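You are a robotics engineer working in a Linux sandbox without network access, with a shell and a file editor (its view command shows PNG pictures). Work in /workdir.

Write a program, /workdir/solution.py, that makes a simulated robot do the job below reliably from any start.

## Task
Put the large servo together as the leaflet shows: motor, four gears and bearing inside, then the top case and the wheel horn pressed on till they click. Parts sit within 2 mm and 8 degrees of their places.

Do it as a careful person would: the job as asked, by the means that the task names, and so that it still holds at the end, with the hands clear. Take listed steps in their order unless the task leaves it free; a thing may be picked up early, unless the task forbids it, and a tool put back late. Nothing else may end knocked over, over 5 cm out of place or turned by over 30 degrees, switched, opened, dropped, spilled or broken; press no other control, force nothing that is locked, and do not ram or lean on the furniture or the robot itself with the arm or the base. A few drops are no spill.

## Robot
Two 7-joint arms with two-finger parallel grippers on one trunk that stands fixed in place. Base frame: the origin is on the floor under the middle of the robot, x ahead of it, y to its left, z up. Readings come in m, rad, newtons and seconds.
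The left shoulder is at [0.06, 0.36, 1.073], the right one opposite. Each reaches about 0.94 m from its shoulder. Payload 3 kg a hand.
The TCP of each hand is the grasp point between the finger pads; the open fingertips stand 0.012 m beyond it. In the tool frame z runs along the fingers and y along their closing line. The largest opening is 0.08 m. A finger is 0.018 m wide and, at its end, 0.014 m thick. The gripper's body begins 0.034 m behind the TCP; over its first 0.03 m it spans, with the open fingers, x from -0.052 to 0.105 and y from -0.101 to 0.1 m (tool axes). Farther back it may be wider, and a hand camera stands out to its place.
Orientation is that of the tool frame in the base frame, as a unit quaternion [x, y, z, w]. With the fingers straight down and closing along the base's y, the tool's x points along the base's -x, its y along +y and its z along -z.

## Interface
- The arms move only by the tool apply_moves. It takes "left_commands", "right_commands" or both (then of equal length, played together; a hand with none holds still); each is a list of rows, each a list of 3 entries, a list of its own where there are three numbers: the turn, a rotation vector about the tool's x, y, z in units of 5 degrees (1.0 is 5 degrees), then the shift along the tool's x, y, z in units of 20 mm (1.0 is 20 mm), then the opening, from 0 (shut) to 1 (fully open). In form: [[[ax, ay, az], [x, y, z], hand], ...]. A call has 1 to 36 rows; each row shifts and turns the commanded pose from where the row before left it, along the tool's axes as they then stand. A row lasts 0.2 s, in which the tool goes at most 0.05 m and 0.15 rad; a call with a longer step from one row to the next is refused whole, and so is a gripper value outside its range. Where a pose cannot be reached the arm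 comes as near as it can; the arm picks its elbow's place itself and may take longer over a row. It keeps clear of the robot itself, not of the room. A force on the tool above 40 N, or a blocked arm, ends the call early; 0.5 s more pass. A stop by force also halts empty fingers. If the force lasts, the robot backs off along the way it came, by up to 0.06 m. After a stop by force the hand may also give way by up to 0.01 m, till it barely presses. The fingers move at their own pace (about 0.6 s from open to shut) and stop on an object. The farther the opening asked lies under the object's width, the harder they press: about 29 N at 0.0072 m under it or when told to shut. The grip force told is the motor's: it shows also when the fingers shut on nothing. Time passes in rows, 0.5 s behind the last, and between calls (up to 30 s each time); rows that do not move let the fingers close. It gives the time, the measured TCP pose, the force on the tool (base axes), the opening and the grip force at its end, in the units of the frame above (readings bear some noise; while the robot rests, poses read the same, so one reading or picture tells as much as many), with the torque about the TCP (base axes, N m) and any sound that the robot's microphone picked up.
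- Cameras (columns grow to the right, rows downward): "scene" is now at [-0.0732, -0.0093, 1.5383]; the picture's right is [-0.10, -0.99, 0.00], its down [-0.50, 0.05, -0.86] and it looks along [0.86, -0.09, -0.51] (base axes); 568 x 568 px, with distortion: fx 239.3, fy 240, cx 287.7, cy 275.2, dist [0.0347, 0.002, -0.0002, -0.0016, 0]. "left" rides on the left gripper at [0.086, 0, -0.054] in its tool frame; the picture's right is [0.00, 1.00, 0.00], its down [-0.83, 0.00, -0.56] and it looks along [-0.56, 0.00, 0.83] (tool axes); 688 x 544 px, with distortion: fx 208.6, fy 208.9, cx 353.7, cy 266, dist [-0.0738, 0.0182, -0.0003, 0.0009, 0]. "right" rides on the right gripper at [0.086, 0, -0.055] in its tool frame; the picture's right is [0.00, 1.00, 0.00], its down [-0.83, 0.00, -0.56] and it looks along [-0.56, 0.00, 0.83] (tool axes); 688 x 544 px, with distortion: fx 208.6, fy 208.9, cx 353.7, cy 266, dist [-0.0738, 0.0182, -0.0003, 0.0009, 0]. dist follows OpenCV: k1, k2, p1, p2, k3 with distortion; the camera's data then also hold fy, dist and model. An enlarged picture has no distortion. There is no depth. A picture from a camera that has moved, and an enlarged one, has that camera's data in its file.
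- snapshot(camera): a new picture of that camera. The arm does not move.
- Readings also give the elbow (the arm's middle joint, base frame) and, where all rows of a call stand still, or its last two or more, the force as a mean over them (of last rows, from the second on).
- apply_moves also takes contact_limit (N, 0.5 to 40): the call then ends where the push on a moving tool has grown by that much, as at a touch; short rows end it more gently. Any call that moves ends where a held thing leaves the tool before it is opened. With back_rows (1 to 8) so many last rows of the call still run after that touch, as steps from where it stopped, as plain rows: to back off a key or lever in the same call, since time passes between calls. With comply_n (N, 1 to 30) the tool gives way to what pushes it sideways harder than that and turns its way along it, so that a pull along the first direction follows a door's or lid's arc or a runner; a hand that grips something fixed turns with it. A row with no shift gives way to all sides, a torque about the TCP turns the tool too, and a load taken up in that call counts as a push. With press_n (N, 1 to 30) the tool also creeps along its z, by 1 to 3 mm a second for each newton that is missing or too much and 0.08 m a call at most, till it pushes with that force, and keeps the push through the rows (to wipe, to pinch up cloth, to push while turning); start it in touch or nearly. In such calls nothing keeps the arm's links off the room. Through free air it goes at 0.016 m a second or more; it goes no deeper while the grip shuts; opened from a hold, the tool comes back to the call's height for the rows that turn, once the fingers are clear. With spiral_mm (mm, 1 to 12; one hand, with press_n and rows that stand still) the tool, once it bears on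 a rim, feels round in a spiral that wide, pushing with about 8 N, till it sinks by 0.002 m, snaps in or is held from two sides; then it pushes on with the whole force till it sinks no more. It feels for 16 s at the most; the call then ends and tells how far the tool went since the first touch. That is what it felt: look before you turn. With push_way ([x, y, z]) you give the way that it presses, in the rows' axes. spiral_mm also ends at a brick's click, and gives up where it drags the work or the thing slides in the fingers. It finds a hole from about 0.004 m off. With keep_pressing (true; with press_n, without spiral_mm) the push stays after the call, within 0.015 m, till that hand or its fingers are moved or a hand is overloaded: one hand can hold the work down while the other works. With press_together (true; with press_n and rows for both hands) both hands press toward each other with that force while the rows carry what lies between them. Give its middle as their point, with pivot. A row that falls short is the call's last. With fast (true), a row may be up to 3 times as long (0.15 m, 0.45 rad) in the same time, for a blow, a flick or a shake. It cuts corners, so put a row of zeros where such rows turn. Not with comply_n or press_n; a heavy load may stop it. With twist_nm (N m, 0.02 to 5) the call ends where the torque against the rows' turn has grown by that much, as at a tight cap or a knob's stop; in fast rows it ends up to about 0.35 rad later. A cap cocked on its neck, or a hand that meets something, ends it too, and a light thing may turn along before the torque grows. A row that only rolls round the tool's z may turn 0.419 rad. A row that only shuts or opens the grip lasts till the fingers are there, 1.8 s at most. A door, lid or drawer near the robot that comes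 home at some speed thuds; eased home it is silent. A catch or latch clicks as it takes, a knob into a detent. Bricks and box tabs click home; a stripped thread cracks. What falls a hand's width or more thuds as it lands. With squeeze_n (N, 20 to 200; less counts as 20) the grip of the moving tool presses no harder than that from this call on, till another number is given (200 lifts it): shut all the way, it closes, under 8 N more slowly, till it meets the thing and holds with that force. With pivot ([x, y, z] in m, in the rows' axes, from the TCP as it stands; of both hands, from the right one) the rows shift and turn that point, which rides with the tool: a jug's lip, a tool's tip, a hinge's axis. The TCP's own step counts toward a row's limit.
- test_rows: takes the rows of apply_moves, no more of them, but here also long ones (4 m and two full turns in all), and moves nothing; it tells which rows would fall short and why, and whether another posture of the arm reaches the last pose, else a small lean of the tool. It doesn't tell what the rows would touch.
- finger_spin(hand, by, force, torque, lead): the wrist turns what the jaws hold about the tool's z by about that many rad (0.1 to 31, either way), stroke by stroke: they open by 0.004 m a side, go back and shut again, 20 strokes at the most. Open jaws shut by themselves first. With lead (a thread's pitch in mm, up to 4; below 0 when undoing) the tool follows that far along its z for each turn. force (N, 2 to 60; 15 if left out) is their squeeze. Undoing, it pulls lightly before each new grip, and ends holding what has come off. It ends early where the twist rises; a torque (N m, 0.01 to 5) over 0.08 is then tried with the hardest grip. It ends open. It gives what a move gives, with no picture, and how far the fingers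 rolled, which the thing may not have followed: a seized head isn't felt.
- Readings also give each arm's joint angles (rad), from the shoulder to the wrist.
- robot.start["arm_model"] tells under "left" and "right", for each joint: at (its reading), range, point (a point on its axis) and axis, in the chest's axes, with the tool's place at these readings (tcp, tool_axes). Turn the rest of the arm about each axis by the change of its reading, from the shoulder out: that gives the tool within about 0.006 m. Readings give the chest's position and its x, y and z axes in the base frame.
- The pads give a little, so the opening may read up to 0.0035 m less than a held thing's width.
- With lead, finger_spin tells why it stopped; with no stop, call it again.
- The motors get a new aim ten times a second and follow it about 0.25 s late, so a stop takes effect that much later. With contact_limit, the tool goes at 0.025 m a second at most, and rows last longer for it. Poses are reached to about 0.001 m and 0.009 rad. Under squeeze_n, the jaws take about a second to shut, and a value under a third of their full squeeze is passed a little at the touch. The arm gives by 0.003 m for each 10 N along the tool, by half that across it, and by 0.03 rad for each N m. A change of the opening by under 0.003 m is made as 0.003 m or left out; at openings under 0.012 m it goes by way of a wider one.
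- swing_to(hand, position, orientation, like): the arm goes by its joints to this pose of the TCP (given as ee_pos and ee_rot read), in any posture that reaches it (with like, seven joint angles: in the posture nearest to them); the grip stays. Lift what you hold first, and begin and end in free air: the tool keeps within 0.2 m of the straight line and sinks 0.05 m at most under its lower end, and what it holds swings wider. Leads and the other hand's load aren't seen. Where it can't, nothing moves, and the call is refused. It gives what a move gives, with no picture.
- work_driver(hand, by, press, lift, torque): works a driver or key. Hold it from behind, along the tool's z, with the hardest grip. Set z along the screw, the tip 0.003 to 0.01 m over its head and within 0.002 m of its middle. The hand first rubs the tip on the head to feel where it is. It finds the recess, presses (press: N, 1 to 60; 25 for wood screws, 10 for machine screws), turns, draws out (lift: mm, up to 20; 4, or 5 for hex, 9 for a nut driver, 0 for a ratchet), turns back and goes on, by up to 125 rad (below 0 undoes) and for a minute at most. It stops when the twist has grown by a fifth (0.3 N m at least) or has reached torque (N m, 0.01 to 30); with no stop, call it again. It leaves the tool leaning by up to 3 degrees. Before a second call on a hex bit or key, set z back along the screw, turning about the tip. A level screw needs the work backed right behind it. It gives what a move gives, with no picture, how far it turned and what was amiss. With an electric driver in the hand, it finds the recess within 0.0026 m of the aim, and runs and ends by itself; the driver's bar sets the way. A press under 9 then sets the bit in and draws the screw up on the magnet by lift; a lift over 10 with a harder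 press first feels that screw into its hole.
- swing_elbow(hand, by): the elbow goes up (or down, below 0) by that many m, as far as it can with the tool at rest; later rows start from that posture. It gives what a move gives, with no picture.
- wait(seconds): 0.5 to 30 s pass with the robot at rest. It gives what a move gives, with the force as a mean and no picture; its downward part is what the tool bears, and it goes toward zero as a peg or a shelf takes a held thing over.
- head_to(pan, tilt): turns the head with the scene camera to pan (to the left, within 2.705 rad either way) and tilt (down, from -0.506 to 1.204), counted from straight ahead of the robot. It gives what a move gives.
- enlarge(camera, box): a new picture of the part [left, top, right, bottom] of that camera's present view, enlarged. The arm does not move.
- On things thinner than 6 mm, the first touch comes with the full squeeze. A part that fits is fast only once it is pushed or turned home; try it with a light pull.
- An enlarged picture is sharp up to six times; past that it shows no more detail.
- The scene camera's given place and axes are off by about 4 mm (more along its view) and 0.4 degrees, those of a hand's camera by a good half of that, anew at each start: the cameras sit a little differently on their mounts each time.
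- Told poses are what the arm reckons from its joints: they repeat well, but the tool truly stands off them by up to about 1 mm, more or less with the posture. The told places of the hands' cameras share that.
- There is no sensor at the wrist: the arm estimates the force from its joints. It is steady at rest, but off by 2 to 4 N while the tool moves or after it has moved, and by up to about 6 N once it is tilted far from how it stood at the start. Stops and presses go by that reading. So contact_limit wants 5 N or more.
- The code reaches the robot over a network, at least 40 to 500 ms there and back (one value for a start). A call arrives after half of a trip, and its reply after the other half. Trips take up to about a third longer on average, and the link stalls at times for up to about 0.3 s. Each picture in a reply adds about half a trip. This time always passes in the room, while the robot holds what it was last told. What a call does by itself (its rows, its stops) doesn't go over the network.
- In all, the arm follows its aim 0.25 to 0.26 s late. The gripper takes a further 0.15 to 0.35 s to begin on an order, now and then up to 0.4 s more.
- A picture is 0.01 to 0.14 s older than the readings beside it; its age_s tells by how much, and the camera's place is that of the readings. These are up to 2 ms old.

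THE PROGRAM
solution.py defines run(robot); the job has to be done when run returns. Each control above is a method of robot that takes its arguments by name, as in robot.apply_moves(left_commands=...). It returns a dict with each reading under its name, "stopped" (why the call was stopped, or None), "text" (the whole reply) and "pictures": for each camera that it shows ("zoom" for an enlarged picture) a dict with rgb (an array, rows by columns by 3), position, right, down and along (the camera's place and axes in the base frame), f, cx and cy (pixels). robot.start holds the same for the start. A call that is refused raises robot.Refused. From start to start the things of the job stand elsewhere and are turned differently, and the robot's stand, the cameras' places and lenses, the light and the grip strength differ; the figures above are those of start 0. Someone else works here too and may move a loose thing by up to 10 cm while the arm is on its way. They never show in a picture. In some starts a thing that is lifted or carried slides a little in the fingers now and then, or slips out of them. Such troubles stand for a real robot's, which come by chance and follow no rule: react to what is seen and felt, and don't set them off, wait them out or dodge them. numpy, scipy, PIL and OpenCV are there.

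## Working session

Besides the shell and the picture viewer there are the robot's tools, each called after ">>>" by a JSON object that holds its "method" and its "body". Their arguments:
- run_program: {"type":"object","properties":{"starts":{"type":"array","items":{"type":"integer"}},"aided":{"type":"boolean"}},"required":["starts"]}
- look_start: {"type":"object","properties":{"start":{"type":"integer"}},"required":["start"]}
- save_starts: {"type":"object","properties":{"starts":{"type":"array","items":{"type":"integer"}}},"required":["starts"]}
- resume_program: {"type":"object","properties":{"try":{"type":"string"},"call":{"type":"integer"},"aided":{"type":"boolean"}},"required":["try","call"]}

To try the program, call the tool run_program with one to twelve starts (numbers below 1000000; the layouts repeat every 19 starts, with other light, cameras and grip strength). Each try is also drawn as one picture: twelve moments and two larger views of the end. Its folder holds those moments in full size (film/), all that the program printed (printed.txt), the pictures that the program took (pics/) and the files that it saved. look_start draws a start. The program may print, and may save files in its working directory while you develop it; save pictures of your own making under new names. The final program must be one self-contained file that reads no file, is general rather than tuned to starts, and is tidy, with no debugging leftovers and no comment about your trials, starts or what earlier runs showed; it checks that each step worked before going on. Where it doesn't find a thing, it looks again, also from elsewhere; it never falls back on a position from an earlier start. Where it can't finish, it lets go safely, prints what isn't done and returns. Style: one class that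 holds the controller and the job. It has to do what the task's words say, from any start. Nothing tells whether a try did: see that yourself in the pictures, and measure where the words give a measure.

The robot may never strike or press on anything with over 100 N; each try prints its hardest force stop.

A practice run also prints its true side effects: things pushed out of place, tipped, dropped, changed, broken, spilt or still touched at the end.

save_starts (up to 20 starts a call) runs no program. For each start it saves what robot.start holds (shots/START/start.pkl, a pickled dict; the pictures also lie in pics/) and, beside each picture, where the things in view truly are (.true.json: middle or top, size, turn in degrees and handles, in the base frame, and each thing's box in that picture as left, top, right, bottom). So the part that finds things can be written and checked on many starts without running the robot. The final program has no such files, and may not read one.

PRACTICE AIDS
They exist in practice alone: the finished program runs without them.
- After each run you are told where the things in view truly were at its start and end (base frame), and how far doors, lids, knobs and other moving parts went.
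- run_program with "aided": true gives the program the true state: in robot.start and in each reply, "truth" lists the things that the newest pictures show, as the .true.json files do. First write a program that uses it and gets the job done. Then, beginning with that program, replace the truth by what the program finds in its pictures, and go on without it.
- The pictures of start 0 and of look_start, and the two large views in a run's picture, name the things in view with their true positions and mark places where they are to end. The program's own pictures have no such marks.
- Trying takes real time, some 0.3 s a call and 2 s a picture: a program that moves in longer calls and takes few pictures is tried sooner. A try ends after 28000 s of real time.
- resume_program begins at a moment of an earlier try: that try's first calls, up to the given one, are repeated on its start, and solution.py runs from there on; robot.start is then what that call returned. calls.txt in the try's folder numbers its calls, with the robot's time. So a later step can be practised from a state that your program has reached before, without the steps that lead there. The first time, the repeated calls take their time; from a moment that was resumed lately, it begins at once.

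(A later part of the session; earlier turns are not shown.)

```bash
cd /workdir/dev; sed -n 420,800p final.py
```

```text
def cross_check(views, what, pose):
    """Settles a find of the first view in the second and then in the first again, each time free to slide along
    the other's line of sight. Gives the (merit, pose) that both views agree on, favouring upright poses."""
    quality, doubts = 1.0, freedoms((0.6, 0.6, 0.6), turn_doubts(what, 2 * (tilt_of(pose) > 0.1)))
    for other, view in (views, views[::-1]):
        depth = np.r_[5 * unit(place(pose, what.middle) - other.eye), 0, 0, 0]
        pose = settle(view, what, pose, np.vstack([doubts, depth]), (0.5, 0.2))
        quality *= np.sqrt(max(0, open_merit(view, what, pose)))
    return quality * (1 - 0.04 * (tilt_of(pose) > 0.1) - 0.1 * (tilt_of(pose) / 180) ** 2), pose


def recognise(views, what, hunches, tilts, supports, places, steadiness):
    """The best (merit, pose) of a thing that a pair of views shows: near one of the poses given as hunches, upright
    at one of the places, or else tipped by one of the tilts. steadiness tells how believable a pose is."""
    finds = [cross_check(views, what, pose) for pose in hunches]
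    for some, pair in itertools.product(((0,), tilts), (views, views[::-1])):
        if len(some) and best_of(finds)[0] < 1.3 * CERTAIN:
            guesses = [guess for support in supports for guess in search(pair[0], what, turns_of(what, some), support, 6, places)]
            guesses.sort(key=lambda guess: -guess[0])
            checked = [cross_check(pair, what, pose) for quality, pose in guesses[:3 + len(some)] if quality > PLAUSIBLE]
            finds += [(quality * steadiness(pose), pose) for quality, pose in checked]
    return best_of(finds)


# ---------------------------------------------------------------- the hand

REST_PITCHES = (-32, 62)
HAND_BODY = block((24, 101), -80, -35)


def tool_frame(stance):
    """A stance is (x, y, z, yaw, pitch) of the tool; a negative pitch lowers the camera's side."""
    return frame(stance[:3], stance[3], 180 + stance[4])


def raised(stance, by):
    return stance + [0, 0, by, 0, 0]


def hand_solids(opening):
    """Pads, fingers, body and camera of a hand in the tool frame."""
    half = opening / 2
    fingers = [solid for side in (1, -1) for solid in (block((9, 7), -6, 12, at=(0, side * (half + 7))),
                                                       block((10, 9.5), -36, -6, at=(0, side * (half + 17.5))))]
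    return fingers + [HAND_BODY, block((14, 35), -75, -36, at=(-38, 0)), block((17, 20), -70, -43, at=(85, 0))]


def hull_points(solids):
    """Points along the solids' rims and sides, dense enough for collision checks."""
    points = []
    for solid in solids:
        step = 4 + (solid.half + solid.radius).max() / 6
        for height in np.linspace(solid.low, solid.high, int((solid.high - solid.low) / (2 * step)) + 2):
            points.append(strokes(rim(solid, height), step)[:, 0])
        points.append(solid.at + np.outer([solid.low, solid.high], UP))
    return np.vstack(points)


def hand_gap(stance, hand, solids):
    """How near the hand, given by its hull points, comes to the solids; their tops may also poke into its body."""
    tool = tool_frame(stance)
    points = place(tool, hand)
    points = points[points[:, 2] < points[:, 2].min() + 95]
    tops = [place(pose, solid.at + solid.high * UP) for pose, solid in solids]
    return min(solid_distance(tops, tool, HAND_BODY).min() - 1.5, *(solid_distance(points, *solid).min() for solid in solids))


def grasp_yaws(what, pose):
    """The tool's yaws at which the jaws close square on a part."""
    level = not 10 < tilt_of(pose) < 170
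    ways = [] if level else [pose[:, 2]]
    if what.period == 360 and abs(pose[2, 0]) < 0.2:
        ways = [np.cross(pose[:3, 0], UP)]
    if not ways:
        return np.arange(-230.0, 231, 10)
    return np.degrees(np.arctan2(ways[0][1], ways[0][0])) + np.arange(-360, 361, 180)


def grasp_stance(what, pose, yaw, lean):
    """The stance that takes a part at its grip, the tool leaning by that much against the part's axis."""
    ahead, _, up = pose[:3, 2] @ frame(yaw=yaw)[:3, :3]
    tilt, sine, cosine = np.degrees(np.arctan2(ahead, up)), np.sin(np.radians(lean)), np.cos(np.radians(lean))
    grip = place(frame(pose[:3, 3], yaw, tilt), (3 * sine, 0, what.tip + 12 * cosine + 9 * abs(sine)))
    return np.r_[grip, yaw, lean + tilt]


def standing_stance(what, hold, target, yaw, pitches=(-90, 90)):
    """The stance near that yaw which stands a part, held at hold in the tool frame, on the target, as nearly
    upright as the range of pitches allows."""
    stance = np.r_[0, 0, 0, yaw, np.clip(np.degrees(np.arctan2(hold[0, 2], -hold[2, 2])), *pitches)]
    if what.period and tilt_of(tool_frame(stance) @ hold) < 10:
        stance[3] += wrap(yaw_of(target) - yaw_of(tool_frame(stance) @ hold), what.period)
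    stance[:3] = target[:3, 3] - place(tool_frame(stance), hold[:3, 3])
    return stance


class ServoBuilder:
    """Moves the two arms, keeps track of where things are, and fits the parts one after the other."""

    def __init__(self, robot):
        self.robot = robot
        self.reading = robot.start
        self.clicked = False
        chest = np.array(robot.start["chest position"])
        self.shoulder = {arm: 1000 * (chest + robot.start["arm_model"][arm]["point"][0]) for arm in ARMS}
        self.start_tool = {arm: self.tool(arm) for arm in ARMS}
        self.aim = dict(self.start_tool)
        self.stance = {arm: self.measured_stance(arm) for arm in ARMS}
        self.opening = {arm: 80.0 for arm in ARMS}
        self.camera_error = {arm: np.zeros(3) for arm in ARMS}
        self.wood = {}
        self.case = None
        self.case_lost = False
        self.pedestals = []
        self.loose = {}
        self.last_seen = {}
        self.missed_at = {}
        self.failed_picks = []
        self.held = None
        self.fitted = []

    # ------------------------------------------------------------ moving

    def note(self, reply):
        self.reading = reply
        self.clicked |= any(line.startswith("heard") and "snap" in line for line in reply["text"].splitlines())

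    def tool(self, arm):
        pose = frame(1000 * np.array(self.reading[arm + "_ee_pos"]))
        pose[:3, :3] = Rotation.from_quat(self.reading[arm + "_ee_rot"]).as_matrix()
        return pose

    def azimuth(self, arm, point):
        return np.degrees(np.arctan2(point[1] - self.shoulder[arm][1], point[0] - self.shoulder[arm][0]))

    def measured_stance(self, arm):
        pose = self.tool(arm)
        wound = self.azimuth(arm, pose[:3, 3]) + SIDE[arm] * np.degrees(self.reading[arm + "_joint angles"][6])
        yaw = np.degrees(np.arctan2(-pose[0, 1], pose[1, 1]))
        return np.r_[pose[:3, 3], wound + wrap(yaw - wound), np.degrees(np.arcsin(pose[2, 0]))]

    def take_bearings(self, arm):
        """Takes the measured pose for the commanded one, which a stop or a press has changed."""
        self.stance[arm], self.aim[arm] = self.measured_stance(arm), self.tool(arm)

    def move(self, arm, *stances, step=35.0, rest=0, **options):
        """Goes through the stances in straight lines, then rests for some rows. False if it was stopped."""
        rows, pose, last, hand = [], self.aim[arm], self.stance[arm], self.opening[arm] / 80
        for goal in stances:
            count = int(max(np.linalg.norm(goal[:3] - last[:3]) / step, np.linalg.norm(goal[3:] - last[3:]) / 7)) + 1
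            for stance in np.linspace(last, goal, count + 1)[1:]:
                change = np.linalg.inv(pose) @ tool_frame(stance)
                turn = Rotation.from_matrix(change[:3, :3]).as_rotvec(degrees=True)
                rows.append([(turn / 5).tolist(), (change[:3, 3] / 20).tolist(), hand])
                pose = tool_frame(stance)
            last = goal
        rows += [[[0, 0, 0], [0, 0, 0], hand]] * rest
        for first in range(0, len(rows), 36):
            self.note(self.robot.apply_moves(**{arm + "_commands": rows[first:first + 36]}, **options))
            if self.reading["stopped"] or "out of reach" in self.reading["text"]:
                self.take_bearings(arm)
                return False
        self.stance[arm], self.aim[arm] = last.copy(), pose
        return True

    def grip(self, arm, opening):
        self.opening[arm] = float(np.clip(opening, 0, 80))
        self.move(arm, rest=3)

    def jaws(self, arm):
        return 1000 * self.reading[arm + "_opening"]

    def rise(self, arm, by):
        return self.move(arm, raised(self.stance[arm], by), step=10)

    def travel(self, arm, goal):
        """Goes up, across at a height that clears everything on the table, and down to the goal."""
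        clear = WORK_AREA[2] + 105
        here = self.stance[arm]
        return self.move(arm, raised(here, max(0, clear - here[2])), raised(goal, max(0, clear - goal[2])), goal)

    def park(self, arm):
        goal = np.r_[self.shoulder[arm] + [420, 40 * SIDE[arm], -30], 0, 0]
        if np.linalg.norm(self.stance[arm] - goal) > 10:
            self.travel(arm, goal)

    def make_way_for(self, arm):
        self.park(ARMS[arm == "left"])

    # ------------------------------------------------------------ what stands where

    def seat(self, name):
        return self.case @ frame((0, *PARTS[name].seat))

    def part_solids(self, without=()):
        poses = {**self.loose, **{name: self.seat(name) for name in self.fitted}}
        if self.held:
            poses[self.held.name] = self.tool(self.held.arm) @ self.held.pose
        return [(pose, solid) for name, pose in poses.items() if name not in without for solid in PARTS[name].solids]

    def obstacles(self, without):
        if self.case is None:
            return []
        fixed = [(self.case, solid) for solid in [NEST, block((21, 38), BOARD_Z, -1.5)] + LOWER_CASE.solids[1:]]
        pedestals = [(self.case @ frame(at), solid) for at in self.pedestals for solid in PEDESTAL]
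        return fixed + pedestals + self.part_solids([without])

    # ------------------------------------------------------------ looking

    def picture(self, arm, point, radius):
        """An enlarged picture of what lies within the radius round a point."""
        self.note(self.robot.wait(seconds=0.5))
        self.aim[arm] = frame(0.3 * (self.tool(arm) - self.aim[arm])[:3, 3]) @ self.aim[arm]
        lens, start = self.robot.start["pictures"][arm], self.start_tool[arm]
        offset = place(start, local(self.tool(arm), point)) - 1000 * np.array(lens["position"])
        x, y, z = np.array([lens[key] for key in ("right", "down", "along")]) @ offset
        bent = 1 + lens["dist"][0] * min((x * x + y * y) / z ** 2, 2)
        half = np.clip(lens["f"] * radius / z, 45, 250)
        size = np.array(lens["rgb"].shape[1::-1])
        centre = np.clip([lens["cx"], lens["cy"]] + lens["f"] * bent * np.array([x, y]) / z, half, size - half)
        return self.robot.enlarge(camera=arm, box=[int(edge) for edge in (*(centre - half), *(centre + half))])["pictures"]["zoom"]

    def look(self, arm, point, radius):
        picture = self.picture(arm, point, radius)
        tool = self.tool(arm)
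        fingers = [(tool, solid) for solid in hand_solids(self.jaws(arm))[:5]]
        return make_view(picture, tool[:3, :3] @ self.camera_error[arm], self.wood[arm], fingers)

    def overlook(self, arm, point, height, turn=0):
        """Brings the empty hand over a point, or as near to that as the arm reaches."""
        self.make_way_for(arm)
        way = (point - self.shoulder[arm])[:2]
        spot = self.shoulder[arm][:2] + unit(way) * min(np.linalg.norm(way) - 20, 740)
        self.opening[arm] = 80.0
        self.travel(arm, np.r_[spot, point[2] + height, self.azimuth(arm, point) / 2 + turn, 0])

    def calibrate(self, arm):
        """Learns the colour of the board in a hand's camera, and from the finger pads where that camera truly sits."""
        self.wood[arm] = np.median(tones_of(self.picture(arm, WORK_AREA + [0, 100 * SIDE[arm], -25], 110)["rgb"]), (0, 1))
        best = 0.0
        for opening in (40, 25, 60):
            self.grip(arm, opening)
            view = make_view(self.picture(arm, self.tool(arm)[:3, 3], opening / 2 + 14), 0, self.wood[arm], [])
            model, tool = pads(self.jaws(arm)), self.tool(arm)
            pose = settle(view, model, tool, freedoms((3, 3, 3)), (1.0, 0.4, 0.15))
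            if merit(view, model, pose) > best:
                best, self.camera_error[arm] = merit(view, model, pose), -local(tool, pose[:3, 3])
            if best > 1.2:
                break
        self.grip(arm, 80)

    def case_model(self):
        return PARTS["top case"] if "top case" in self.fitted else LOWER_CASE

    def sight_case(self, arm, screens=()):
        """Measures anew where the case stands. False if it does not show near its last place. The case can rock
        in its nest; it is then taken as upright under the tips of its pins."""
        what, tips = self.case_model(), 22 * UP
        view = self.look(arm, place(self.case, what.middle), 52)
        view = behind(view, [(self.case, NEST), *screens] + self.part_solids([] if what is LOWER_CASE else ["top case"]))
        pose = locate(view, what, self.case,
                      lambda spread: freedoms((spread, spread, 1), (0, 2 * (spread > 1), spread / 2), self.case), (1, 4, 8))
        self.case_lost = pose is None
        if not self.case_lost:
            self.case = frame(place(pose, tips) - tips, yaw_of(pose))
        return not self.case_lost

    def sight_loose(self, arm, name):
        """Measures anew where a loose part stands. False if it is no longer there. It is trusted to be there if it
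        is hidden, or if it was missed at this place before and a search has found it here again."""
        what, pose = PARTS[name], self.loose[name]
        middle, turns = place(pose, what.middle), turn_doubts(what, 3 * (tilt_of(pose) > 0.1))
        view = behind(self.look(arm, middle, 1.3 * what.size + 10), self.obstacles(name))
        if seen_of(view, what, pose).share < 0.4:
            return True
        found = locate(view, what, pose, lambda spread: freedoms((spread, spread, 1.5), turns), (1, 2.5, 4))
        if found is not None:
            self.loose[name] = found
        elif np.linalg.norm(self.missed_at.get(name, np.inf) - middle) > 4:
            self.missed_at[name] = middle
            self.lose_sight_of(name, pose)
        return name in self.loose

    def sight_held(self):
        """Measures how the part sits between the fingers. Gives the view, or None if the part is not made out."""
        arm, what = self.held.arm, PARTS[self.held.name]
        view = self.look(arm, place(self.tool(arm) @ self.held.pose, what.middle), 1.2 * what.size + 12)
        tool, spin = self.tool(arm), freedoms((0, 0, 0), (0, 0, 2 * bool(what.period)))
        pose = locate(view, what, tool @ self.held.pose,
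                      lambda spread: np.vstack([freedoms((spread, 0.4, spread), (1, 2 * spread, 0), tool), spin]), (0.7, 1.5, 3, 7))
        if pose is None:
            return None
        self.held.pose = np.linalg.inv(tool) @ pose
        return view

    def sight_seated(self, arm, name):
        """How high over its seat a released part sits, or None if it is not there."""
        what, hides_the_case = PARTS[name], name == "top case"
        if not hides_the_case:
            self.sight_case(arm, [(self.seat(name), solid) for solid in what.solids])
        seat, play = self.seat(name), 1.0 if hides_the_case else 0.3
        view = behind(self.look(arm, place(seat, what.middle), 1.3 * what.size + 10), self.obstacles(name))
        pose = locate(view, what, seat, lambda spread: freedoms((play, play, spread), (0, 0, 2 * bool(what.period))), (1, 3, 6))
        if pose is None or np.linalg.norm((pose - seat)[:2, 3]) > 1.5 + play:
            return None
        return pose[2, 3] - seat[2, 3]

    def view_from_above(self, point, height, radius, turn=0):
        arm = ARMS[int(point[1] < 0)]
        self.overlook(arm, point, height, turn)
        return self.look(arm, point, radius)

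    def seek_case(self):
        what = self.case_model()
        for along in (-1, 150, -150):
            view = self.view_from_above(WORK_AREA + [0, along, 0], 170, 150)
            places = grid(what, frame(WORK_AREA), (170, 300))
            quality, pose = best_of(search(view, what, turns_of(what), WORK_AREA[2] + 5 + what.solids[0].low, 4, places))
            if quality > PLAUSIBLE:
                known, self.case = self.case, pose
                self.overlook("right", pose[:3, 3], 100)
                if self.sight_case("right"):
                    return
                self.case = known
        raise RuntimeError("the case was not found")

    def survey(self):
        """Calibrates both cameras, finds the lower case, and then the parts on the board round it."""
        views = []
        for arm in ARMS:
            self.overlook(arm, WORK_AREA + [-40, 130 * SIDE[arm], 0], 200)
            self.calibrate(arm)
            views += [self.look(arm, WORK_AREA + [x, y * SIDE[arm], -20], 135) for x in (50, -85) for y in (65, 235)]
        self.seek_case()
        for name in ("top case", "alloy gear", "horn", "brass gear", "output gear", "nylon gear", "motor", "bearing"):
            what = PARTS[name]
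            places = grid(what, self.case @ frame(BOARD.at), BOARD.half + 12)
            support = self.case[2, 3] + BOARD_Z + PEDESTAL_HEIGHT * what.on_peg
            finds = [find for view in views
                     for find in search(behind(view, self.obstacles(name)), what, turns_of(what), support, 0.7, places)]
            if not self.accept(name, [best_of(finds)]):
                self.accept(name, self.closer_looks(name, leads_of(what, finds), (), []))
        for name in PARTS:
            if (name in self.loose or self.seek(name)) and PARTS[name].on_peg:
                self.pedestals.append(np.r_[local(self.case, self.loose[name][:3, 3])[:2], BOARD_Z + PEDESTAL_HEIGHT])

    def inspect(self, name, point, tilts):
        """Looks from two sides at what lies round a point. Gives the (merit, pose) of the part's best match there."""
        what, seat, board = PARTS[name], self.seat(name), self.case[2, 3] + BOARD_Z
        by_the_case = abs(local(self.case, point)[:2]).max() < 70
        supports = board + np.array((3, 18, 36, 52) if by_the_case else (3, TABLE_Z - BOARD_Z))
        point, radius = np.r_[point[:2], supports.mean() + 12], 1.3 * what.size + 35 + 10 * by_the_case
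        views = [behind(self.view_from_above(point, board + 110 - point[2], radius, turn), self.obstacles(name)) for turn in (45, -45)]
        hunches = [seat @ frame(z * UP) for z in range(0, what.entry, 4) if np.linalg.norm((point - seat[:3, 3])[:2]) < 35]
        places = grid(what, frame(point), (35, 35))
        return recognise(views, what, hunches, tilts, supports, places, lambda pose: self.steadiness(name, pose))

    def steadiness(self, name, pose):
        """1 if a part can rest in a pose; less if it would float, sink into something or topple, and behind the
        board, where the leaflet's drawings are."""
        what = PARTS[name]
        if local(self.case, place(pose, what.middle))[0] > BOARD_BACK:
            return 0.5
        if tilt_of(pose) < 12:
            return 1.0
        points = place(pose, np.vstack([rim(solid, height) for solid in what.solids for height in (solid.low, solid.high)]))
        solids = self.obstacles(name) + [(self.case, BOARD), (self.case, TABLE)]
        gaps = np.min([solid_distance(points, *solid) for solid in solids], 0)
        base = cv2.convexHull(np.float32(points[gaps < gaps.min() + 3.5, :2]))
        overhang = -cv2.pointPolygonTest(base, tuple(place(pose, what.middle)[:2].tolist()), True)
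        return max(0.5, 1 - 0.08 * max(0, abs(gaps.min()) - 3) - 0.08 * max(0, overhang - 3))

    def closer_looks(self, name, leads, tilts, done):
        """Inspects the best few of the (merit, point) leads that do not lie at places already done."""
        for _ in range(3):
            quality, point = best_of(lead for lead in leads if all(np.linalg.norm((lead[1] - other)[:2]) > 25 for other in done))
            if quality < PLAUSIBLE:
                return
            done.append(point)
            yield self.inspect(name, point, tilts)
```

```bash
cd /workdir/dev; sed -n 800,1171p final.py
```

```text
    def sweep(self, name):
        """Looks for a part where it last was, then round there, then all over the board and the table beside it.
        Worth a closer look is what resembles the part standing, and whatever else is not accounted for."""
        what, board, done = PARTS[name], self.case[2, 3] + BOARD_Z, []
        tilts = np.linspace(0, what.tips_over, what.tips_over // 18 + 1)[1:]
        last = [self.last_seen.pop(name)] if name in self.last_seen else []
        yield from self.closer_looks(name, [(CERTAIN, point) for point in last], tilts, done)
        for centre in last + [place(self.case, (x, y, 0)) for y in (0, 170, -170, 320, -320) for x in (-90, 40)]:
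            centre = np.r_[centre[:2], board + 4]
            view = behind(self.view_from_above(centre, 170, 150), self.obstacles(name))
            places = grid(what, frame(centre), (130, 150))
            places = places[places[:, 0] < self.case[0, 3] + BOARD_BACK]
            points = np.c_[places, np.full(len(places), centre[2])]
            on_board = solid_distance(points, self.case, BOARD, any_height=True) < -6
            leads = list(zip(0.35 + (1 + on_board) * clutter(view, points), points))
            leads += leads_of(what, search(view, what, turns_of(what), board + 2, 4, places))
            yield from self.closer_looks(name, leads, tilts, done)
            if np.linalg.norm((centre - self.case[:3, 3])[:2]) < 100:
                yield from self.closer_looks(name, [(CERTAIN, place(self.case, (0, y, 0))) for y in (-22, 22)], tilts, done)
            yield 0.0, None

    def accept(self, name, finds, at_last=CERTAIN):
        """Takes the best find so far as the part's pose, as soon as it is good enough. The bar sinks with each look,
        and to at_last when there are no more."""
        best = (0.0, None)
        for count, find in enumerate(finds):
            best = best_of([best, find])
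            if best[0] > max(LIKELY, CERTAIN - 0.05 * count):
                at_last = 0.0
                break
        if best[0] > at_last:
            self.loose[name] = best[1]
        return name in self.loose

    def seek(self, name):
        return self.accept(name, self.sweep(name), at_last=1.3 * PLAUSIBLE)

    def lose_sight_of(self, name, pose):
        self.loose.pop(name, None)
        self.last_seen[name] = place(pose, PARTS[name].middle)

    # ------------------------------------------------------------ planning

    def stretch(self, arm, stance):
        """The distance from shoulder to wrist at a stance."""
        reach = stance[:3] - self.shoulder[arm]
        along = reach @ tool_frame(stance)[:3, 2]
        return np.hypot(np.sqrt(reach @ reach - along ** 2) - 88, along - 207)

    def floor_gap(self, points):
        return min(solid_distance(points, self.case, solid).min() for solid in (BOARD, TABLE))

    def stance_cost(self, arm, stance, hand, solids):
        """Infinite where the arm cannot reach or the hand touches something; high near to that, or where a pick failed."""
        twist = SIDE[arm] * (stance[3] - self.azimuth(arm, stance))
        stretch = max(self.stretch(arm, stance), self.stretch(arm, raised(stance, 60)))
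        if stretch > 712 or not -195 < twist < 100:
            return np.inf
        points, gap = place(tool_frame(stance), hand), hand_gap(stance, hand, solids)
        if gap < 1.5 or self.floor_gap(points) < 1:
            return np.inf
        overhang = abs(local(self.case, points)[:, 1]).max() - BOARD.half[1] - 10
        failures = sum(np.linalg.norm(stance - failed) < 6 for failed in self.failed_picks)
        return 0.5 * max(0, stretch - 690) + 2 * max(0, 6 - gap) + 0.08 * max(0, overhang) + 0.02 * abs(twist) + 10 * failures

    def off_the_floor(self, stance, points):
        """The stance, lifted where those points of the tool frame would touch the board or the table."""
        return raised(stance, max(0, 1.2 - self.floor_gap(place(tool_frame(stance), points))))

    def plan(self, name, source, target, let_go=0.0):
        """The cheapest way to take a part at the source and stand it on the target; None if there is none."""
        what, solids, best = PARTS[name], self.obstacles(name), None
        opened, loosened = (hull_points(hand_solids(what.width + gap)) for gap in (16, 6))
        for lean, arm in itertools.product((-8, -14, -20, -27, -34, -42, 20, 28, 36, 44), ARMS):
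            lean_cost = 0.2 * abs(lean) + 5 * (lean > 0)
            if best and lean_cost > best.cost:
                continue
            grasps = [grasp_stance(what, source, yaw, lean) for yaw in grasp_yaws(what, source)]
            picks = [self.off_the_floor(grasp, opened[opened[:, 2] > -7]) for grasp in grasps]
            pick_costs = np.array([self.stance_cost(arm, pick, opened, solids) if pick[2] < grasp[2] + 4 else np.inf
                                   for grasp, pick in zip(grasps, picks)])
            for index in np.argsort(pick_costs)[:3 if what.period else 1]:
                pick = picks[index]
                hold = np.linalg.inv(tool_frame(pick)) @ source
                if np.isinf(pick_costs[index]) or (what.period == 360 and abs(hold[1, 0]) < 0.98):
                    break
                for yaw in pick[3] + np.arange(-360, 361, what.period or 10):
                    put = standing_stance(what, hold, target, yaw)
                    cost = self.stance_cost(arm, raised(put, let_go), loosened, solids) + 0.01 * abs(put[3] - pick[3])
                    cost += lean_cost + pick_costs[index]
                    if cost < (best.cost if best else np.inf):
                        best = Record(cost=cost, arm=arm, pick=pick, put=put, opening=what.width + 16,
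                                      jaws=(what.width - 4, what.width + 2))
        return best

    def free_spots(self, name, near):
        """Poses on the board with room for a part and the fingers, the handiest first."""
        spots = place(self.case, [(x, y, BOARD_Z) for x in range(-130, 61, 30) for y in range(-240, 241, 40)])
        room = np.min([solid_distance(spots, pose, solid, any_height=True) for pose, solid in self.obstacles(name)], 0)
        spots = spots[room > PARTS[name].size + 27]
        return sorted(spots, key=lambda spot: np.linalg.norm(spot - near) + np.linalg.norm(spot - self.case[:3, 3]) + spot[0])

    def plan_regrasp(self, name):
        """A move to a spot on the board from which the part is easy to fit."""
        what, source = PARTS[name], self.loose[name]
        for spot in self.free_spots(name, source[:3, 3])[:12]:
            for yaw in (-45, 0, -90) if what.period == 360 else (0,):
                target = frame(spot, yaw_of(self.case) + yaw)
                plan = self.plan(name, source, target)
                onward = plan and self.plan(name, target, self.seat(name), what.let_go)
                if onward and onward.cost < 18:
                    return plan
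        return None

    def plan_rescue(self, name):
        """A grip round the widest place of a tumbled or hemmed-in part. The best is one that lets the hand turn it
        upright; else any will do that gets it out into the open."""
        what, source, solids, best = PARTS[name], self.loose[name], self.obstacles(name), None
        widest, hull = max(what.solids, key=lambda solid: solid.radius), place(source, hull_points(what.solids))
        centre = place(source, (0, 0, (widest.low + widest.high) / 2))
        centre[2] = max(centre[2] + 4, hull[:, 2].max() - 18)
        square = grasp_yaws(what, source)
        for yaw in np.r_[square, -230:231:20]:
            across = local(frame(centre, yaw), hull)[:, 1]
            width, opening = np.ptp(across), min(80, np.ptp(across) + 9)
            opened, skew = hull_points(hand_solids(opening)), abs(square - yaw).min()
            for pitch, (shift, lift) in itertools.product((-27, -18, -8, 20, 36), ((0, 0), (5, 0), (-5, 0), (0, 4))):
                grip = place(frame(centre, yaw), (shift, across.min() + width / 2, lift))
                pick = self.off_the_floor(np.r_[grip, yaw, pitch], opened[opened[:, 2] > -7])
                hold = np.linalg.inv(tool_frame(pick)) @ source
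                askew = tilt_of(tool_frame(standing_stance(what, hold, source, yaw, REST_PITCHES)) @ hold)
                cost = 0.6 * askew + 0.05 * abs(pitch) + abs(shift) + lift + 60 * (skew > 1) + 0.3 * skew
                for arm in ARMS if cost < (best.cost if best else np.inf) and width < 72 else ():
                    total = cost + self.stance_cost(arm, pick, opened, solids)
                    if total < (best.cost if best else np.inf):
                        best = Record(cost=total, arm=arm, pick=pick, jaws=(2, width + 2), opening=opening)
        return best

    def plan_rest(self, near):
        """A stance that rests the part in hand on a free spot of the board, as nearly upright as the hand can turn it."""
        arm, name, hold, what = self.held.arm, self.held.name, self.held.pose, PARTS[self.held.name]
        hand, solids = hull_points(hand_solids(self.held.jaws + 8)), self.obstacles(name)
        points, here, options = np.vstack([hand, place(hold, hull_points(what.solids))]), self.stance[arm], []
        for rank, spot in enumerate(self.free_spots(name, near)[:15]):
            for turn in range(-120, 121, 30):
                target = frame(spot, yaw_of(self.tool(arm) @ hold) + turn)
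                stance = self.off_the_floor(standing_stance(what, hold, target, here[3] + turn, REST_PITCHES), points)
                options.append((-self.stance_cost(arm, stance, hand, solids) - 0.3 * rank - 0.02 * abs(turn), stance))
        return best_of(options)[1]

    def carry_path(self, goal):
        """Stances from here to over the goal, rising as soon as something on the way asks for it. Parts that stand
        free are given a wide berth, since they may have been moved."""
        here, what = self.stance[self.held.arm], PARTS[self.held.name]
        points = np.vstack([hull_points(hand_solids(self.held.jaws)), place(self.held.pose, hull_points(what.solids))])
        path = np.linspace(here, goal, int(max(np.linalg.norm(goal[:2] - here[:2]) / 12, np.linalg.norm(goal[3:] - here[3:]) / 5)) + 2)
        path[:, 2] = here[2]
        solids = [(pose, solid, 12) for pose, solid in self.obstacles(self.held.name)]
        solids += [(pose, solid, STRAY_REACH) for name, pose in self.loose.items() if not PARTS[name].on_peg for solid in PARTS[name].solids]
        needs = []
        for stance in path:
            world = place(tool_frame(stance), points)
            floor = np.full(len(world), self.case[2, 3] + BOARD_Z)
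            for pose, solid, margin in solids:
                near = solid_distance(world, pose, solid, any_height=True) < margin
                floor[near] = np.maximum(floor[near], place(pose, rim(solid, solid.high))[:, 2].max())
            needs.append((floor + CARRY_GAP - world[:, 2]).max())
        needs = np.maximum.accumulate([0] + needs + needs[-1:])
        path[:, 2] += needs[2:]
        path[-1, 2] = max(path[-1, 2], goal[2])
        return path

    # ------------------------------------------------------------ handling

    def pick(self, name, plan):
        """Takes a loose part. False if it was not where and how the plan had it."""
        arm, what, planned = plan.arm, PARTS[name], self.loose[name]
        self.make_way_for(arm)
        self.opening[arm] = plan.opening
        if not self.travel(arm, raised(plan.pick, 45)):
            return False
        for height in (10, 0):
            if not self.sight_loose(arm, name):
                return False
            pose = self.loose[name]
            shift = place(pose, what.middle) - place(planned, what.middle)
            turn = wrap(grasp_yaws(what, pose)[0] - grasp_yaws(what, planned)[0], 180)
            if np.linalg.norm(shift) > 6 or abs(turn) > 10:
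                return False
            stance = plan.pick + [*shift, turn, 0]
            self.move(arm, raised(stance, height), step=8, contact_limit=8)
            if self.tool(arm)[2, 3] > stance[2] + height + 2.5:
                for other in [other for other in self.loose if other == name or not PARTS[other].on_peg]:
                    self.lose_sight_of(other, self.loose[other])
                return False
        hold = np.linalg.inv(self.tool(arm)) @ pose
        self.grip(arm, 0)
        if not plan.jaws[0] < self.jaws(arm) < plan.jaws[1]:
            self.grip(arm, plan.opening)
            self.lose_sight_of(name, pose)
            return False
        self.held = Record(arm=arm, name=name, pose=hold, jaws=self.jaws(arm))
        del self.loose[name]
        return True

    def move_load(self, *stances, **options):
        """Moves with the part in hand. False if it is no longer between the fingers."""
        arm = self.held.arm
        self.move(arm, *stances, **options)
        if "left the tool" in str(self.reading["stopped"]) or self.jaws(arm) < self.held.jaws - 3:
            self.release()
            self.note(self.robot.wait(seconds=1.5))
        return self.held is not None

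    def release(self):
        held, self.held = self.held, None
        self.lose_sight_of(held.name, self.tool(held.arm) @ held.pose)
        self.grip(held.arm, held.jaws + 7.5)
        self.rise(held.arm, 50)

    def set_down(self, goal):
        """Carries the part in hand to a stance that rests it on the board, and lets it go there."""
        if self.move_load(*self.carry_path(goal), step=20) and self.move_load(raised(goal, -2.5), step=4, contact_limit=8):
            self.release()

    def put_aside(self):
        self.set_down(self.plan_rest(self.tool(self.held.arm)[:3, 3]))

    def line_up(self):
        """Measures the held part and the case; gives the stance that seats the part, or None if there is no safe one."""
        arm, name, what = self.held.arm, self.held.name, PARTS[self.held.name]
        view = self.sight_held()
        if view is None or not self.sight_case(arm):
            return None
        target = self.seat(name)
        if name in ("bearing", "horn"):
            view = behind(view, self.part_solids(["output gear"]))
            tip = settle(view, SHAFT_TIP, self.seat("output gear") @ frame(20 * UP), freedoms((0.4, 0.4, 0)), (0.25, 0.12))
            if merit(view, SHAFT_TIP, tip) > 0.6:
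                target[:2, 3] = tip[:2, 3]
        goal = standing_stance(what, self.held.pose, target, self.stance[arm][3])
        hand, lowest = hull_points(hand_solids(what.width)), raised(goal, what.let_go)
        gap = min(hand_gap(lowest, hand, self.obstacles(name)), self.floor_gap(place(tool_frame(lowest), hand)))
        return goal if gap > -0.5 else None

    def slide_in(self, goal):
        """Lowers the held part to its seat, feeling for the way in if it catches. Gives how far short it stopped."""
        arm, what = self.held.arm, PARTS[self.held.name]
        bottom = goal[2] + what.let_go
        if self.move_load(raised(goal, what.let_go - 2), step=3, contact_limit=9) and self.tool(arm)[2, 3] > bottom + 3:
            down = -tool_frame(goal)[2, :3]
            if self.move_load(rest=3, press_n=9, spiral_mm=4, push_way=down.tolist()) and not self.reading["stopped"]:
                self.rise(arm, 8)
                self.take_bearings(arm)
        return self.tool(arm)[2, 3] - bottom if self.held else None

    def press(self, arm):
        """Pushes down, a little harder each time, till a click is heard; then takes the load off again."""
        for _ in range(8):
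            if self.clicked or not self.move(arm, raised(self.stance[arm], -2.5), rest=1):
                break
        self.move(arm, self.measured_stance(arm))

    def press_with_fingertips(self, arm, name):
        what, stance = PARTS[name], self.stance[arm].copy()
        self.grip(arm, 0)
        corner = tool_frame(stance)[:3, :3] @ (-9 * np.sign(stance[4]), 0, 12)
        stance[:3] = place(self.seat(name), (0, 4 * (name == "top case"), max(solid.high for solid in what.solids))) - corner
        self.move(arm, raised(stance, 15), step=10)
        self.move(arm, raised(stance, -2), step=3, contact_limit=8)
        self.press(arm)
        self.opening[arm] = what.width + 6
        self.rise(arm, 45)

    def insert(self, goal):
        """Carries the held part over its seat and puts it in; where it will not go in, tries again a little aside."""
        what = PARTS[self.held.name]
        if not self.move_load(*self.carry_path(goal), step=20):
            return
        goal = self.line_up()
        for aside in ((0, 0), (0, 0), (0.8, 0), (-0.8, 0), (0, 0.8), (0, -0.8)):
            if goal is None:
                break
            if not self.move_load(raised(goal, what.entry + 8), step=5, contact_limit=8):
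                return
            goal = self.line_up()
            if goal is None:
                break
            goal[:2] += aside
            if not self.move_load(raised(goal, what.entry + 3), contact_limit=8):
                return
            short = self.slide_in(goal)
            if short is None:
                return
            if short < 3:
                if what.clicks:
                    self.press(self.held.arm)
                return self.release()
        self.put_aside()

    def is_home(self, arm, name):
        """Whether a part that was let go at its seat sits right. One that should click and has not is pressed again."""
        what = PARTS[name]
        if what.clicks and self.clicked:
            return True
        height = self.sight_seated(arm, name)
        if height is not None and what.clicks and height < 4:
            self.press_with_fingertips(arm, name)
            height = 0.0 if self.clicked else self.sight_seated(arm, name)
        return height is not None and -1.9 < height < (0.7 if what.clicks else 1.9)

    def near_seat(self, name, middle, height):
        offset = middle - place(self.seat(name), PARTS[name].middle)
        return np.linalg.norm(offset[:2]) < 6 and offset[2] < height

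    def attempt(self, name):
        """Takes the part and either fits it, or moves it to where that is easier. True once it is fitted."""
        what, source = PARTS[name], self.loose[name]
        if self.near_seat(name, place(source, what.middle), 5):
            self.overlook("right", self.case[:3, 3], 90)
            if self.is_home("right", name):
                return True
        plan = direct = self.plan(name, source, self.seat(name), what.let_go)
        if plan is None or plan.cost > 25:
            plan = self.plan_regrasp(name) or plan or self.plan_rescue(name)
        if plan is None:
            self.lose_sight_of(name, source)
        elif not self.pick(name, plan):
            self.failed_picks.append(plan.pick)
            self.rise(plan.arm, 50)
        elif plan is direct:
            self.clicked = False
            self.insert(plan.put)
            return self.near_seat(name, self.last_seen[name], 60) and self.is_home(plan.arm, name)
        elif hasattr(plan, "put"):
            self.set_down(plan.put)
        else:
            self.put_aside()
        return False

    def fit(self, name):
        self.clicked = False
        for _ in range(16):
            for other in [other for other in self.last_seen if other != name]:
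                self.seek(other)
            if name not in self.loose and not self.seek(name):
                raise RuntimeError(f"the {name} was not found")
            if self.attempt(name):
                self.last_seen.pop(name, None)
                self.loose.pop(name, None)
                return self.fitted.append(name)
            if self.case_lost:
                self.seek_case()
        raise RuntimeError(f"the {name} could not be put into its place")

    def build(self):
        try:
            self.survey()
            for name in PARTS:
                self.fit(name)
            print("The servo is assembled.")
        except (RuntimeError, self.robot.Refused) as trouble:
            print(f"Stopped: {trouble}. Not fitted: {', '.join(name for name in PARTS if name not in self.fitted)}.")
            if self.held:
                self.put_aside()
        for arm in ARMS:
            self.park(arm)


def run(robot):
    ServoBuilder(robot).build()
```

```bash
cd /workdir/dev; awk '{ if (length($0) > 120) n++; if (length($0) > 130) m++ } END { print n, m }' final.py; awk 'length($0) > 120 { print FILENAME":"FNR": "length($0) }' p1_sight.py p2_job.py | tr '\n' ' '; echo; python -m pyflakes final.py; python -m pycodestyle --max-line-length=150 final.py 2>&1 | head; wc -l p1_sight.py p2_job.py; cat hook.py | head -80; ls /workdir /workdir/runs
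```

```text
47 16
p1_sight.py:87: 121 p1_sight.py:91: 128 p1_sight.py:130: 124 p1_sight.py:174: 146 p1_sight.py:195: 138 p1_sight.py:197: 129 p1_sight.py:202: 138 p1_sight.py:204: 130 p1_sight.py:209: 123 p1_sight.py:212: 128 p1_sight.py:215: 132 p1_sight.py:216: 126 p1_sight.py:217: 139 p1_sight.py:224: 134 p1_sight.py:251: 141 p1_sight.py:277: 131 p1_sight.py:284: 122 p1_sight.py:324: 139 p1_sight.py:335: 127 p1_sight.py:383: 144 p1_sight.py:408: 134 p1_sight.py:415: 121 p1_sight.py:437: 130 p1_sight.py:439: 121 p2_job.py:43: 126 p2_job.py:199: 131 p2_job.py:217: 122 p2_job.py:238: 121 p2_job.py:240: 124 p2_job.py:268: 132 p2_job.py:281: 128 p2_job.py:296: 121 p2_job.py:331: 135 p2_job.py:332: 123 p2_job.py:344: 124 p2_job.py:354: 129 p2_job.py:378: 124 p2_job.py:413: 123 p2_job.py:423: 126 p2_job.py:460: 126 p2_job.py:499: 122 p2_job.py:515: 135 p2_job.py:518: 141 p2_job.py:582: 123 p2_job.py:589: 121 p2_job.py:597: 123 p2_job.py:627: 125 
python3.13: No module named pycodestyle
  441 p1_sight.py
  730 p2_job.py
 1171 total

# ---- development instrumentation (not part of the final program)
import pickle, time, traceback, functools
np.set_printoptions(precision=2, suppress=True, linewidth=200)
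LOG = open('log.txt', 'w'); D = Record(n=0, b=None, last=None)
_print = print; SAID = []
def print(*a, file=None, **k):
    if file: return _print(*a, file=file, **k)
    SAID.append(1); _print('>>', *a, file=LOG, flush=True)
    if len(SAID) < 9 or str(a[0])[:7] in ('The ser', 'Stopped', 'Traceba'): _print(*a)
def log(*a): print(f"{D.b.reading['t']:6.1f}", *a, file=LOG, flush=True)
_merit = merit
def name_of(what): return next((n for n, p in PARTS.items() if p is what), 'case' if what is LOWER_CASE else 'tip' if what is SHAFT_TIP else 'pads')
def merit(view, what, pose):
    m = _merit(view, what, pose); who = __import__('sys')._getframe(1).f_code.co_name
    if who == 'locate': who = __import__('sys')._getframe(2).f_code.co_name
    if who not in ('search', 'open_merit'):
        log('   ', getattr(view, 'n', 0), who, name_of(what), f'{m:.2f}', np.array(merits(view, what, pose)), pose[:3, 3], f'yaw {yaw_of(pose):.1f} tilt {angle_between(pose[:3, 2], UP):.1f}')
        pickle.dump(dict(n=getattr(view, 'n', 0), who=who, name=name_of(what), pose=pose, merit=m, screens=view.screens), D.fits); D.fits.flush()
    return m
D.fits = open('fits.pkl', 'wb')
class Dev(ServoBuilder):
    def picture(self, *a):
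        D.last = super().picture(*a); return D.last
    def look(self, arm, point, radius):
        v = super().look(arm, point, radius); D.n += 1; v.n = D.n
        pic = dict(D.last); pic['rgb'] = cv2.imencode('.png', pic['rgb'])[1]
        t = self.reading.get('truth'); t = t['things'] if isinstance(t, dict) else t
        pickle.dump(dict(pic=pic, corr=self.tool(arm)[:3, :3] @ self.camera_error[arm], wood=self.wood[arm], screens=v.screens, tool=self.tool(arm), arm=arm, truth=t, case=self.case, loose=dict(self.loose), fitted=list(self.fitted), pedestals=self.pedestals), open(f'v{D.n:03d}.pkl', 'wb'))
        return v
    def move(self, arm, *st, **o):
        ok = super().move(arm, *st, **o)
        if 'press_n' in o: print(f"{self.reading['t']:.0f} spiral", self.held.name); log('  SPIRAL', self.reading['stopped'], self.reading['text'].splitlines()[-1][:200])
        if not ok: log('  stop', str(self.reading['stopped'])[:90], 'short', (np.array(st[-1][:3]) - self.tool(arm)[:3, 3]) if st else '', np.array(self.reading[arm + '_ft_force']))
        elif st and o.get('contact_limit'): log('  at', self.tool(arm)[:3, 3] - st[-1][:3], np.array(self.reading[arm + '_ft_force']))
        return ok
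def traced(fn, show, loud=lambda r, a: False):
    f = getattr(Dev, fn)
    def g(self, *a, **k):
        t0 = time.process_time(); r = f(self, *a, **k); s = f"{fn} {show(self, r, a)}"
        log(s, f'({time.process_time() - t0:.1f}s)')
        if loud(r, a): print(f"{self.reading['t']:.0f}", s[:70])
        return r
    setattr(Dev, fn, g)
pl = lambda p: p and f"{p.arm} cost {p.cost:.0f} pick {p.pick.round()} put {getattr(p, 'put', np.zeros(0)).round()}"
pz = lambda p: p is not None and f"{p[:3, 3].round()} tilt {angle_between(p[:3, 2], UP):.0f}"
traced('survey', lambda s, r, a: f"{s.camera_error} missing {[n for n in PARTS if n not in s.loose]} " + str({n: p[:3, 3].round().tolist() for n, p in s.loose.items()}))
traced('plan_regrasp', lambda s, r, a: f"{a[0]} {pl(r)}", lambda r, a: r)
traced('plan_rescue', lambda s, r, a: f"{a[0]} {pl(r)}", lambda r, a: True)
traced('plan_rest', lambda s, r, a: f"{r}")
traced('seek_case', lambda s, r, a: f"{s.case[:3,3]}")
traced('pick', lambda s, r, a: f"{a[0]} {r} {pl(a[1])} jaws {s.jaws(a[1].arm):.1f}", lambda r, a: not r)
traced('line_up', lambda s, r, a: f"{s.held.name} {r} hold {s.held.pose[:3, 3]}", lambda r, a: r is None)
traced('slide_in', lambda s, r, a: f"{list(PARTS)[len(s.fitted)]} short {r}", lambda r, a: r is None or r >= 3)
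traced('press', lambda s, r, a: s.clicked)
traced('press_with_fingertips', lambda s, r, a: f"{a[1]} {s.clicked}", lambda r, a: True)
traced('sight_seated', lambda s, r, a: f"{a[1]} {r}", lambda r, a: r is None or abs(r) > 1.3)
traced('inspect', lambda s, r, a: f"v{D.n} {a[0]} {a[1].round()} {r[0]:.2f} {pz(r[1])}", lambda r, a: False)
_search = search
def search(view, what, turns, support, slack, places):
    t0 = time.process_time(); r = _search(view, what, turns, support, slack, places); q, p = best_of(r)
    log('    search', getattr(view, 'n', 0), name_of(what), len(turns), f'{support:.0f} {q:.2f}', pz(p), f'({time.process_time() - t0:.1f}s)')
    if p is not None: pickle.dump(dict(n=getattr(view, 'n', 0), who='search', name=name_of(what), pose=p, merit=q, screens=view.screens), D.fits); D.fits.flush()
    return r
D.surveyed = 1e9
_sv = Dev.survey
def survey(self):
    _sv(self); D.surveyed = self.reading['t']
    if len(self.loose) < 8: print('missing', [n for n in PARTS if n not in self.loose])
Dev.survey = survey
traced('seek', lambda s, r, a: f"{a[0]} {r} {pz(s.loose.get(a[0]))}", lambda r, a: True)
traced('put_aside', lambda s, r, a: '', lambda r, a: True)
_ml = Dev.move_load
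def move_load(self, *a, **k):
    n = self.held.name; r = _ml(self, *a, **k)
    if not r: log('LOST', n, self.last_seen[n]); print(f"{self.reading['t']:.0f} LOST", n, self.last_seen[n].round(), self.clicked)
    return r
Dev.move_load = move_load
def run(robot):
    D.b = Dev(robot)
/workdir:
dev
pics
runs
shots
solution.py
start0
tab.py

/workdir/runs:
002_start0
003_start0
004_start0
005_start0
006_start0
007_start0
008_start0
009_start0
010_start1
010_start2
011_start10
011_start11
011_start2
011_start3
011_start4
011_start5
011_start6
011_start7
011_start8
011_start9
012_start3
013_start3
014_start3
015_start3
016_start3
017_start12
017_start13
017_start2
017_start8
018_start2
018_start8
019_start4
019_start5
019_start6
019_start7
020_start2
020_start6
020_start8
021_start1
021_start7
022_start1
022_start7
023_start10
023_start15
024_start19
024_start20
024_start22
024_start23
024_start24
024_start28
024_start29
024_start30
025_start20
026_start22
python3.13: No module named pyflakes
```

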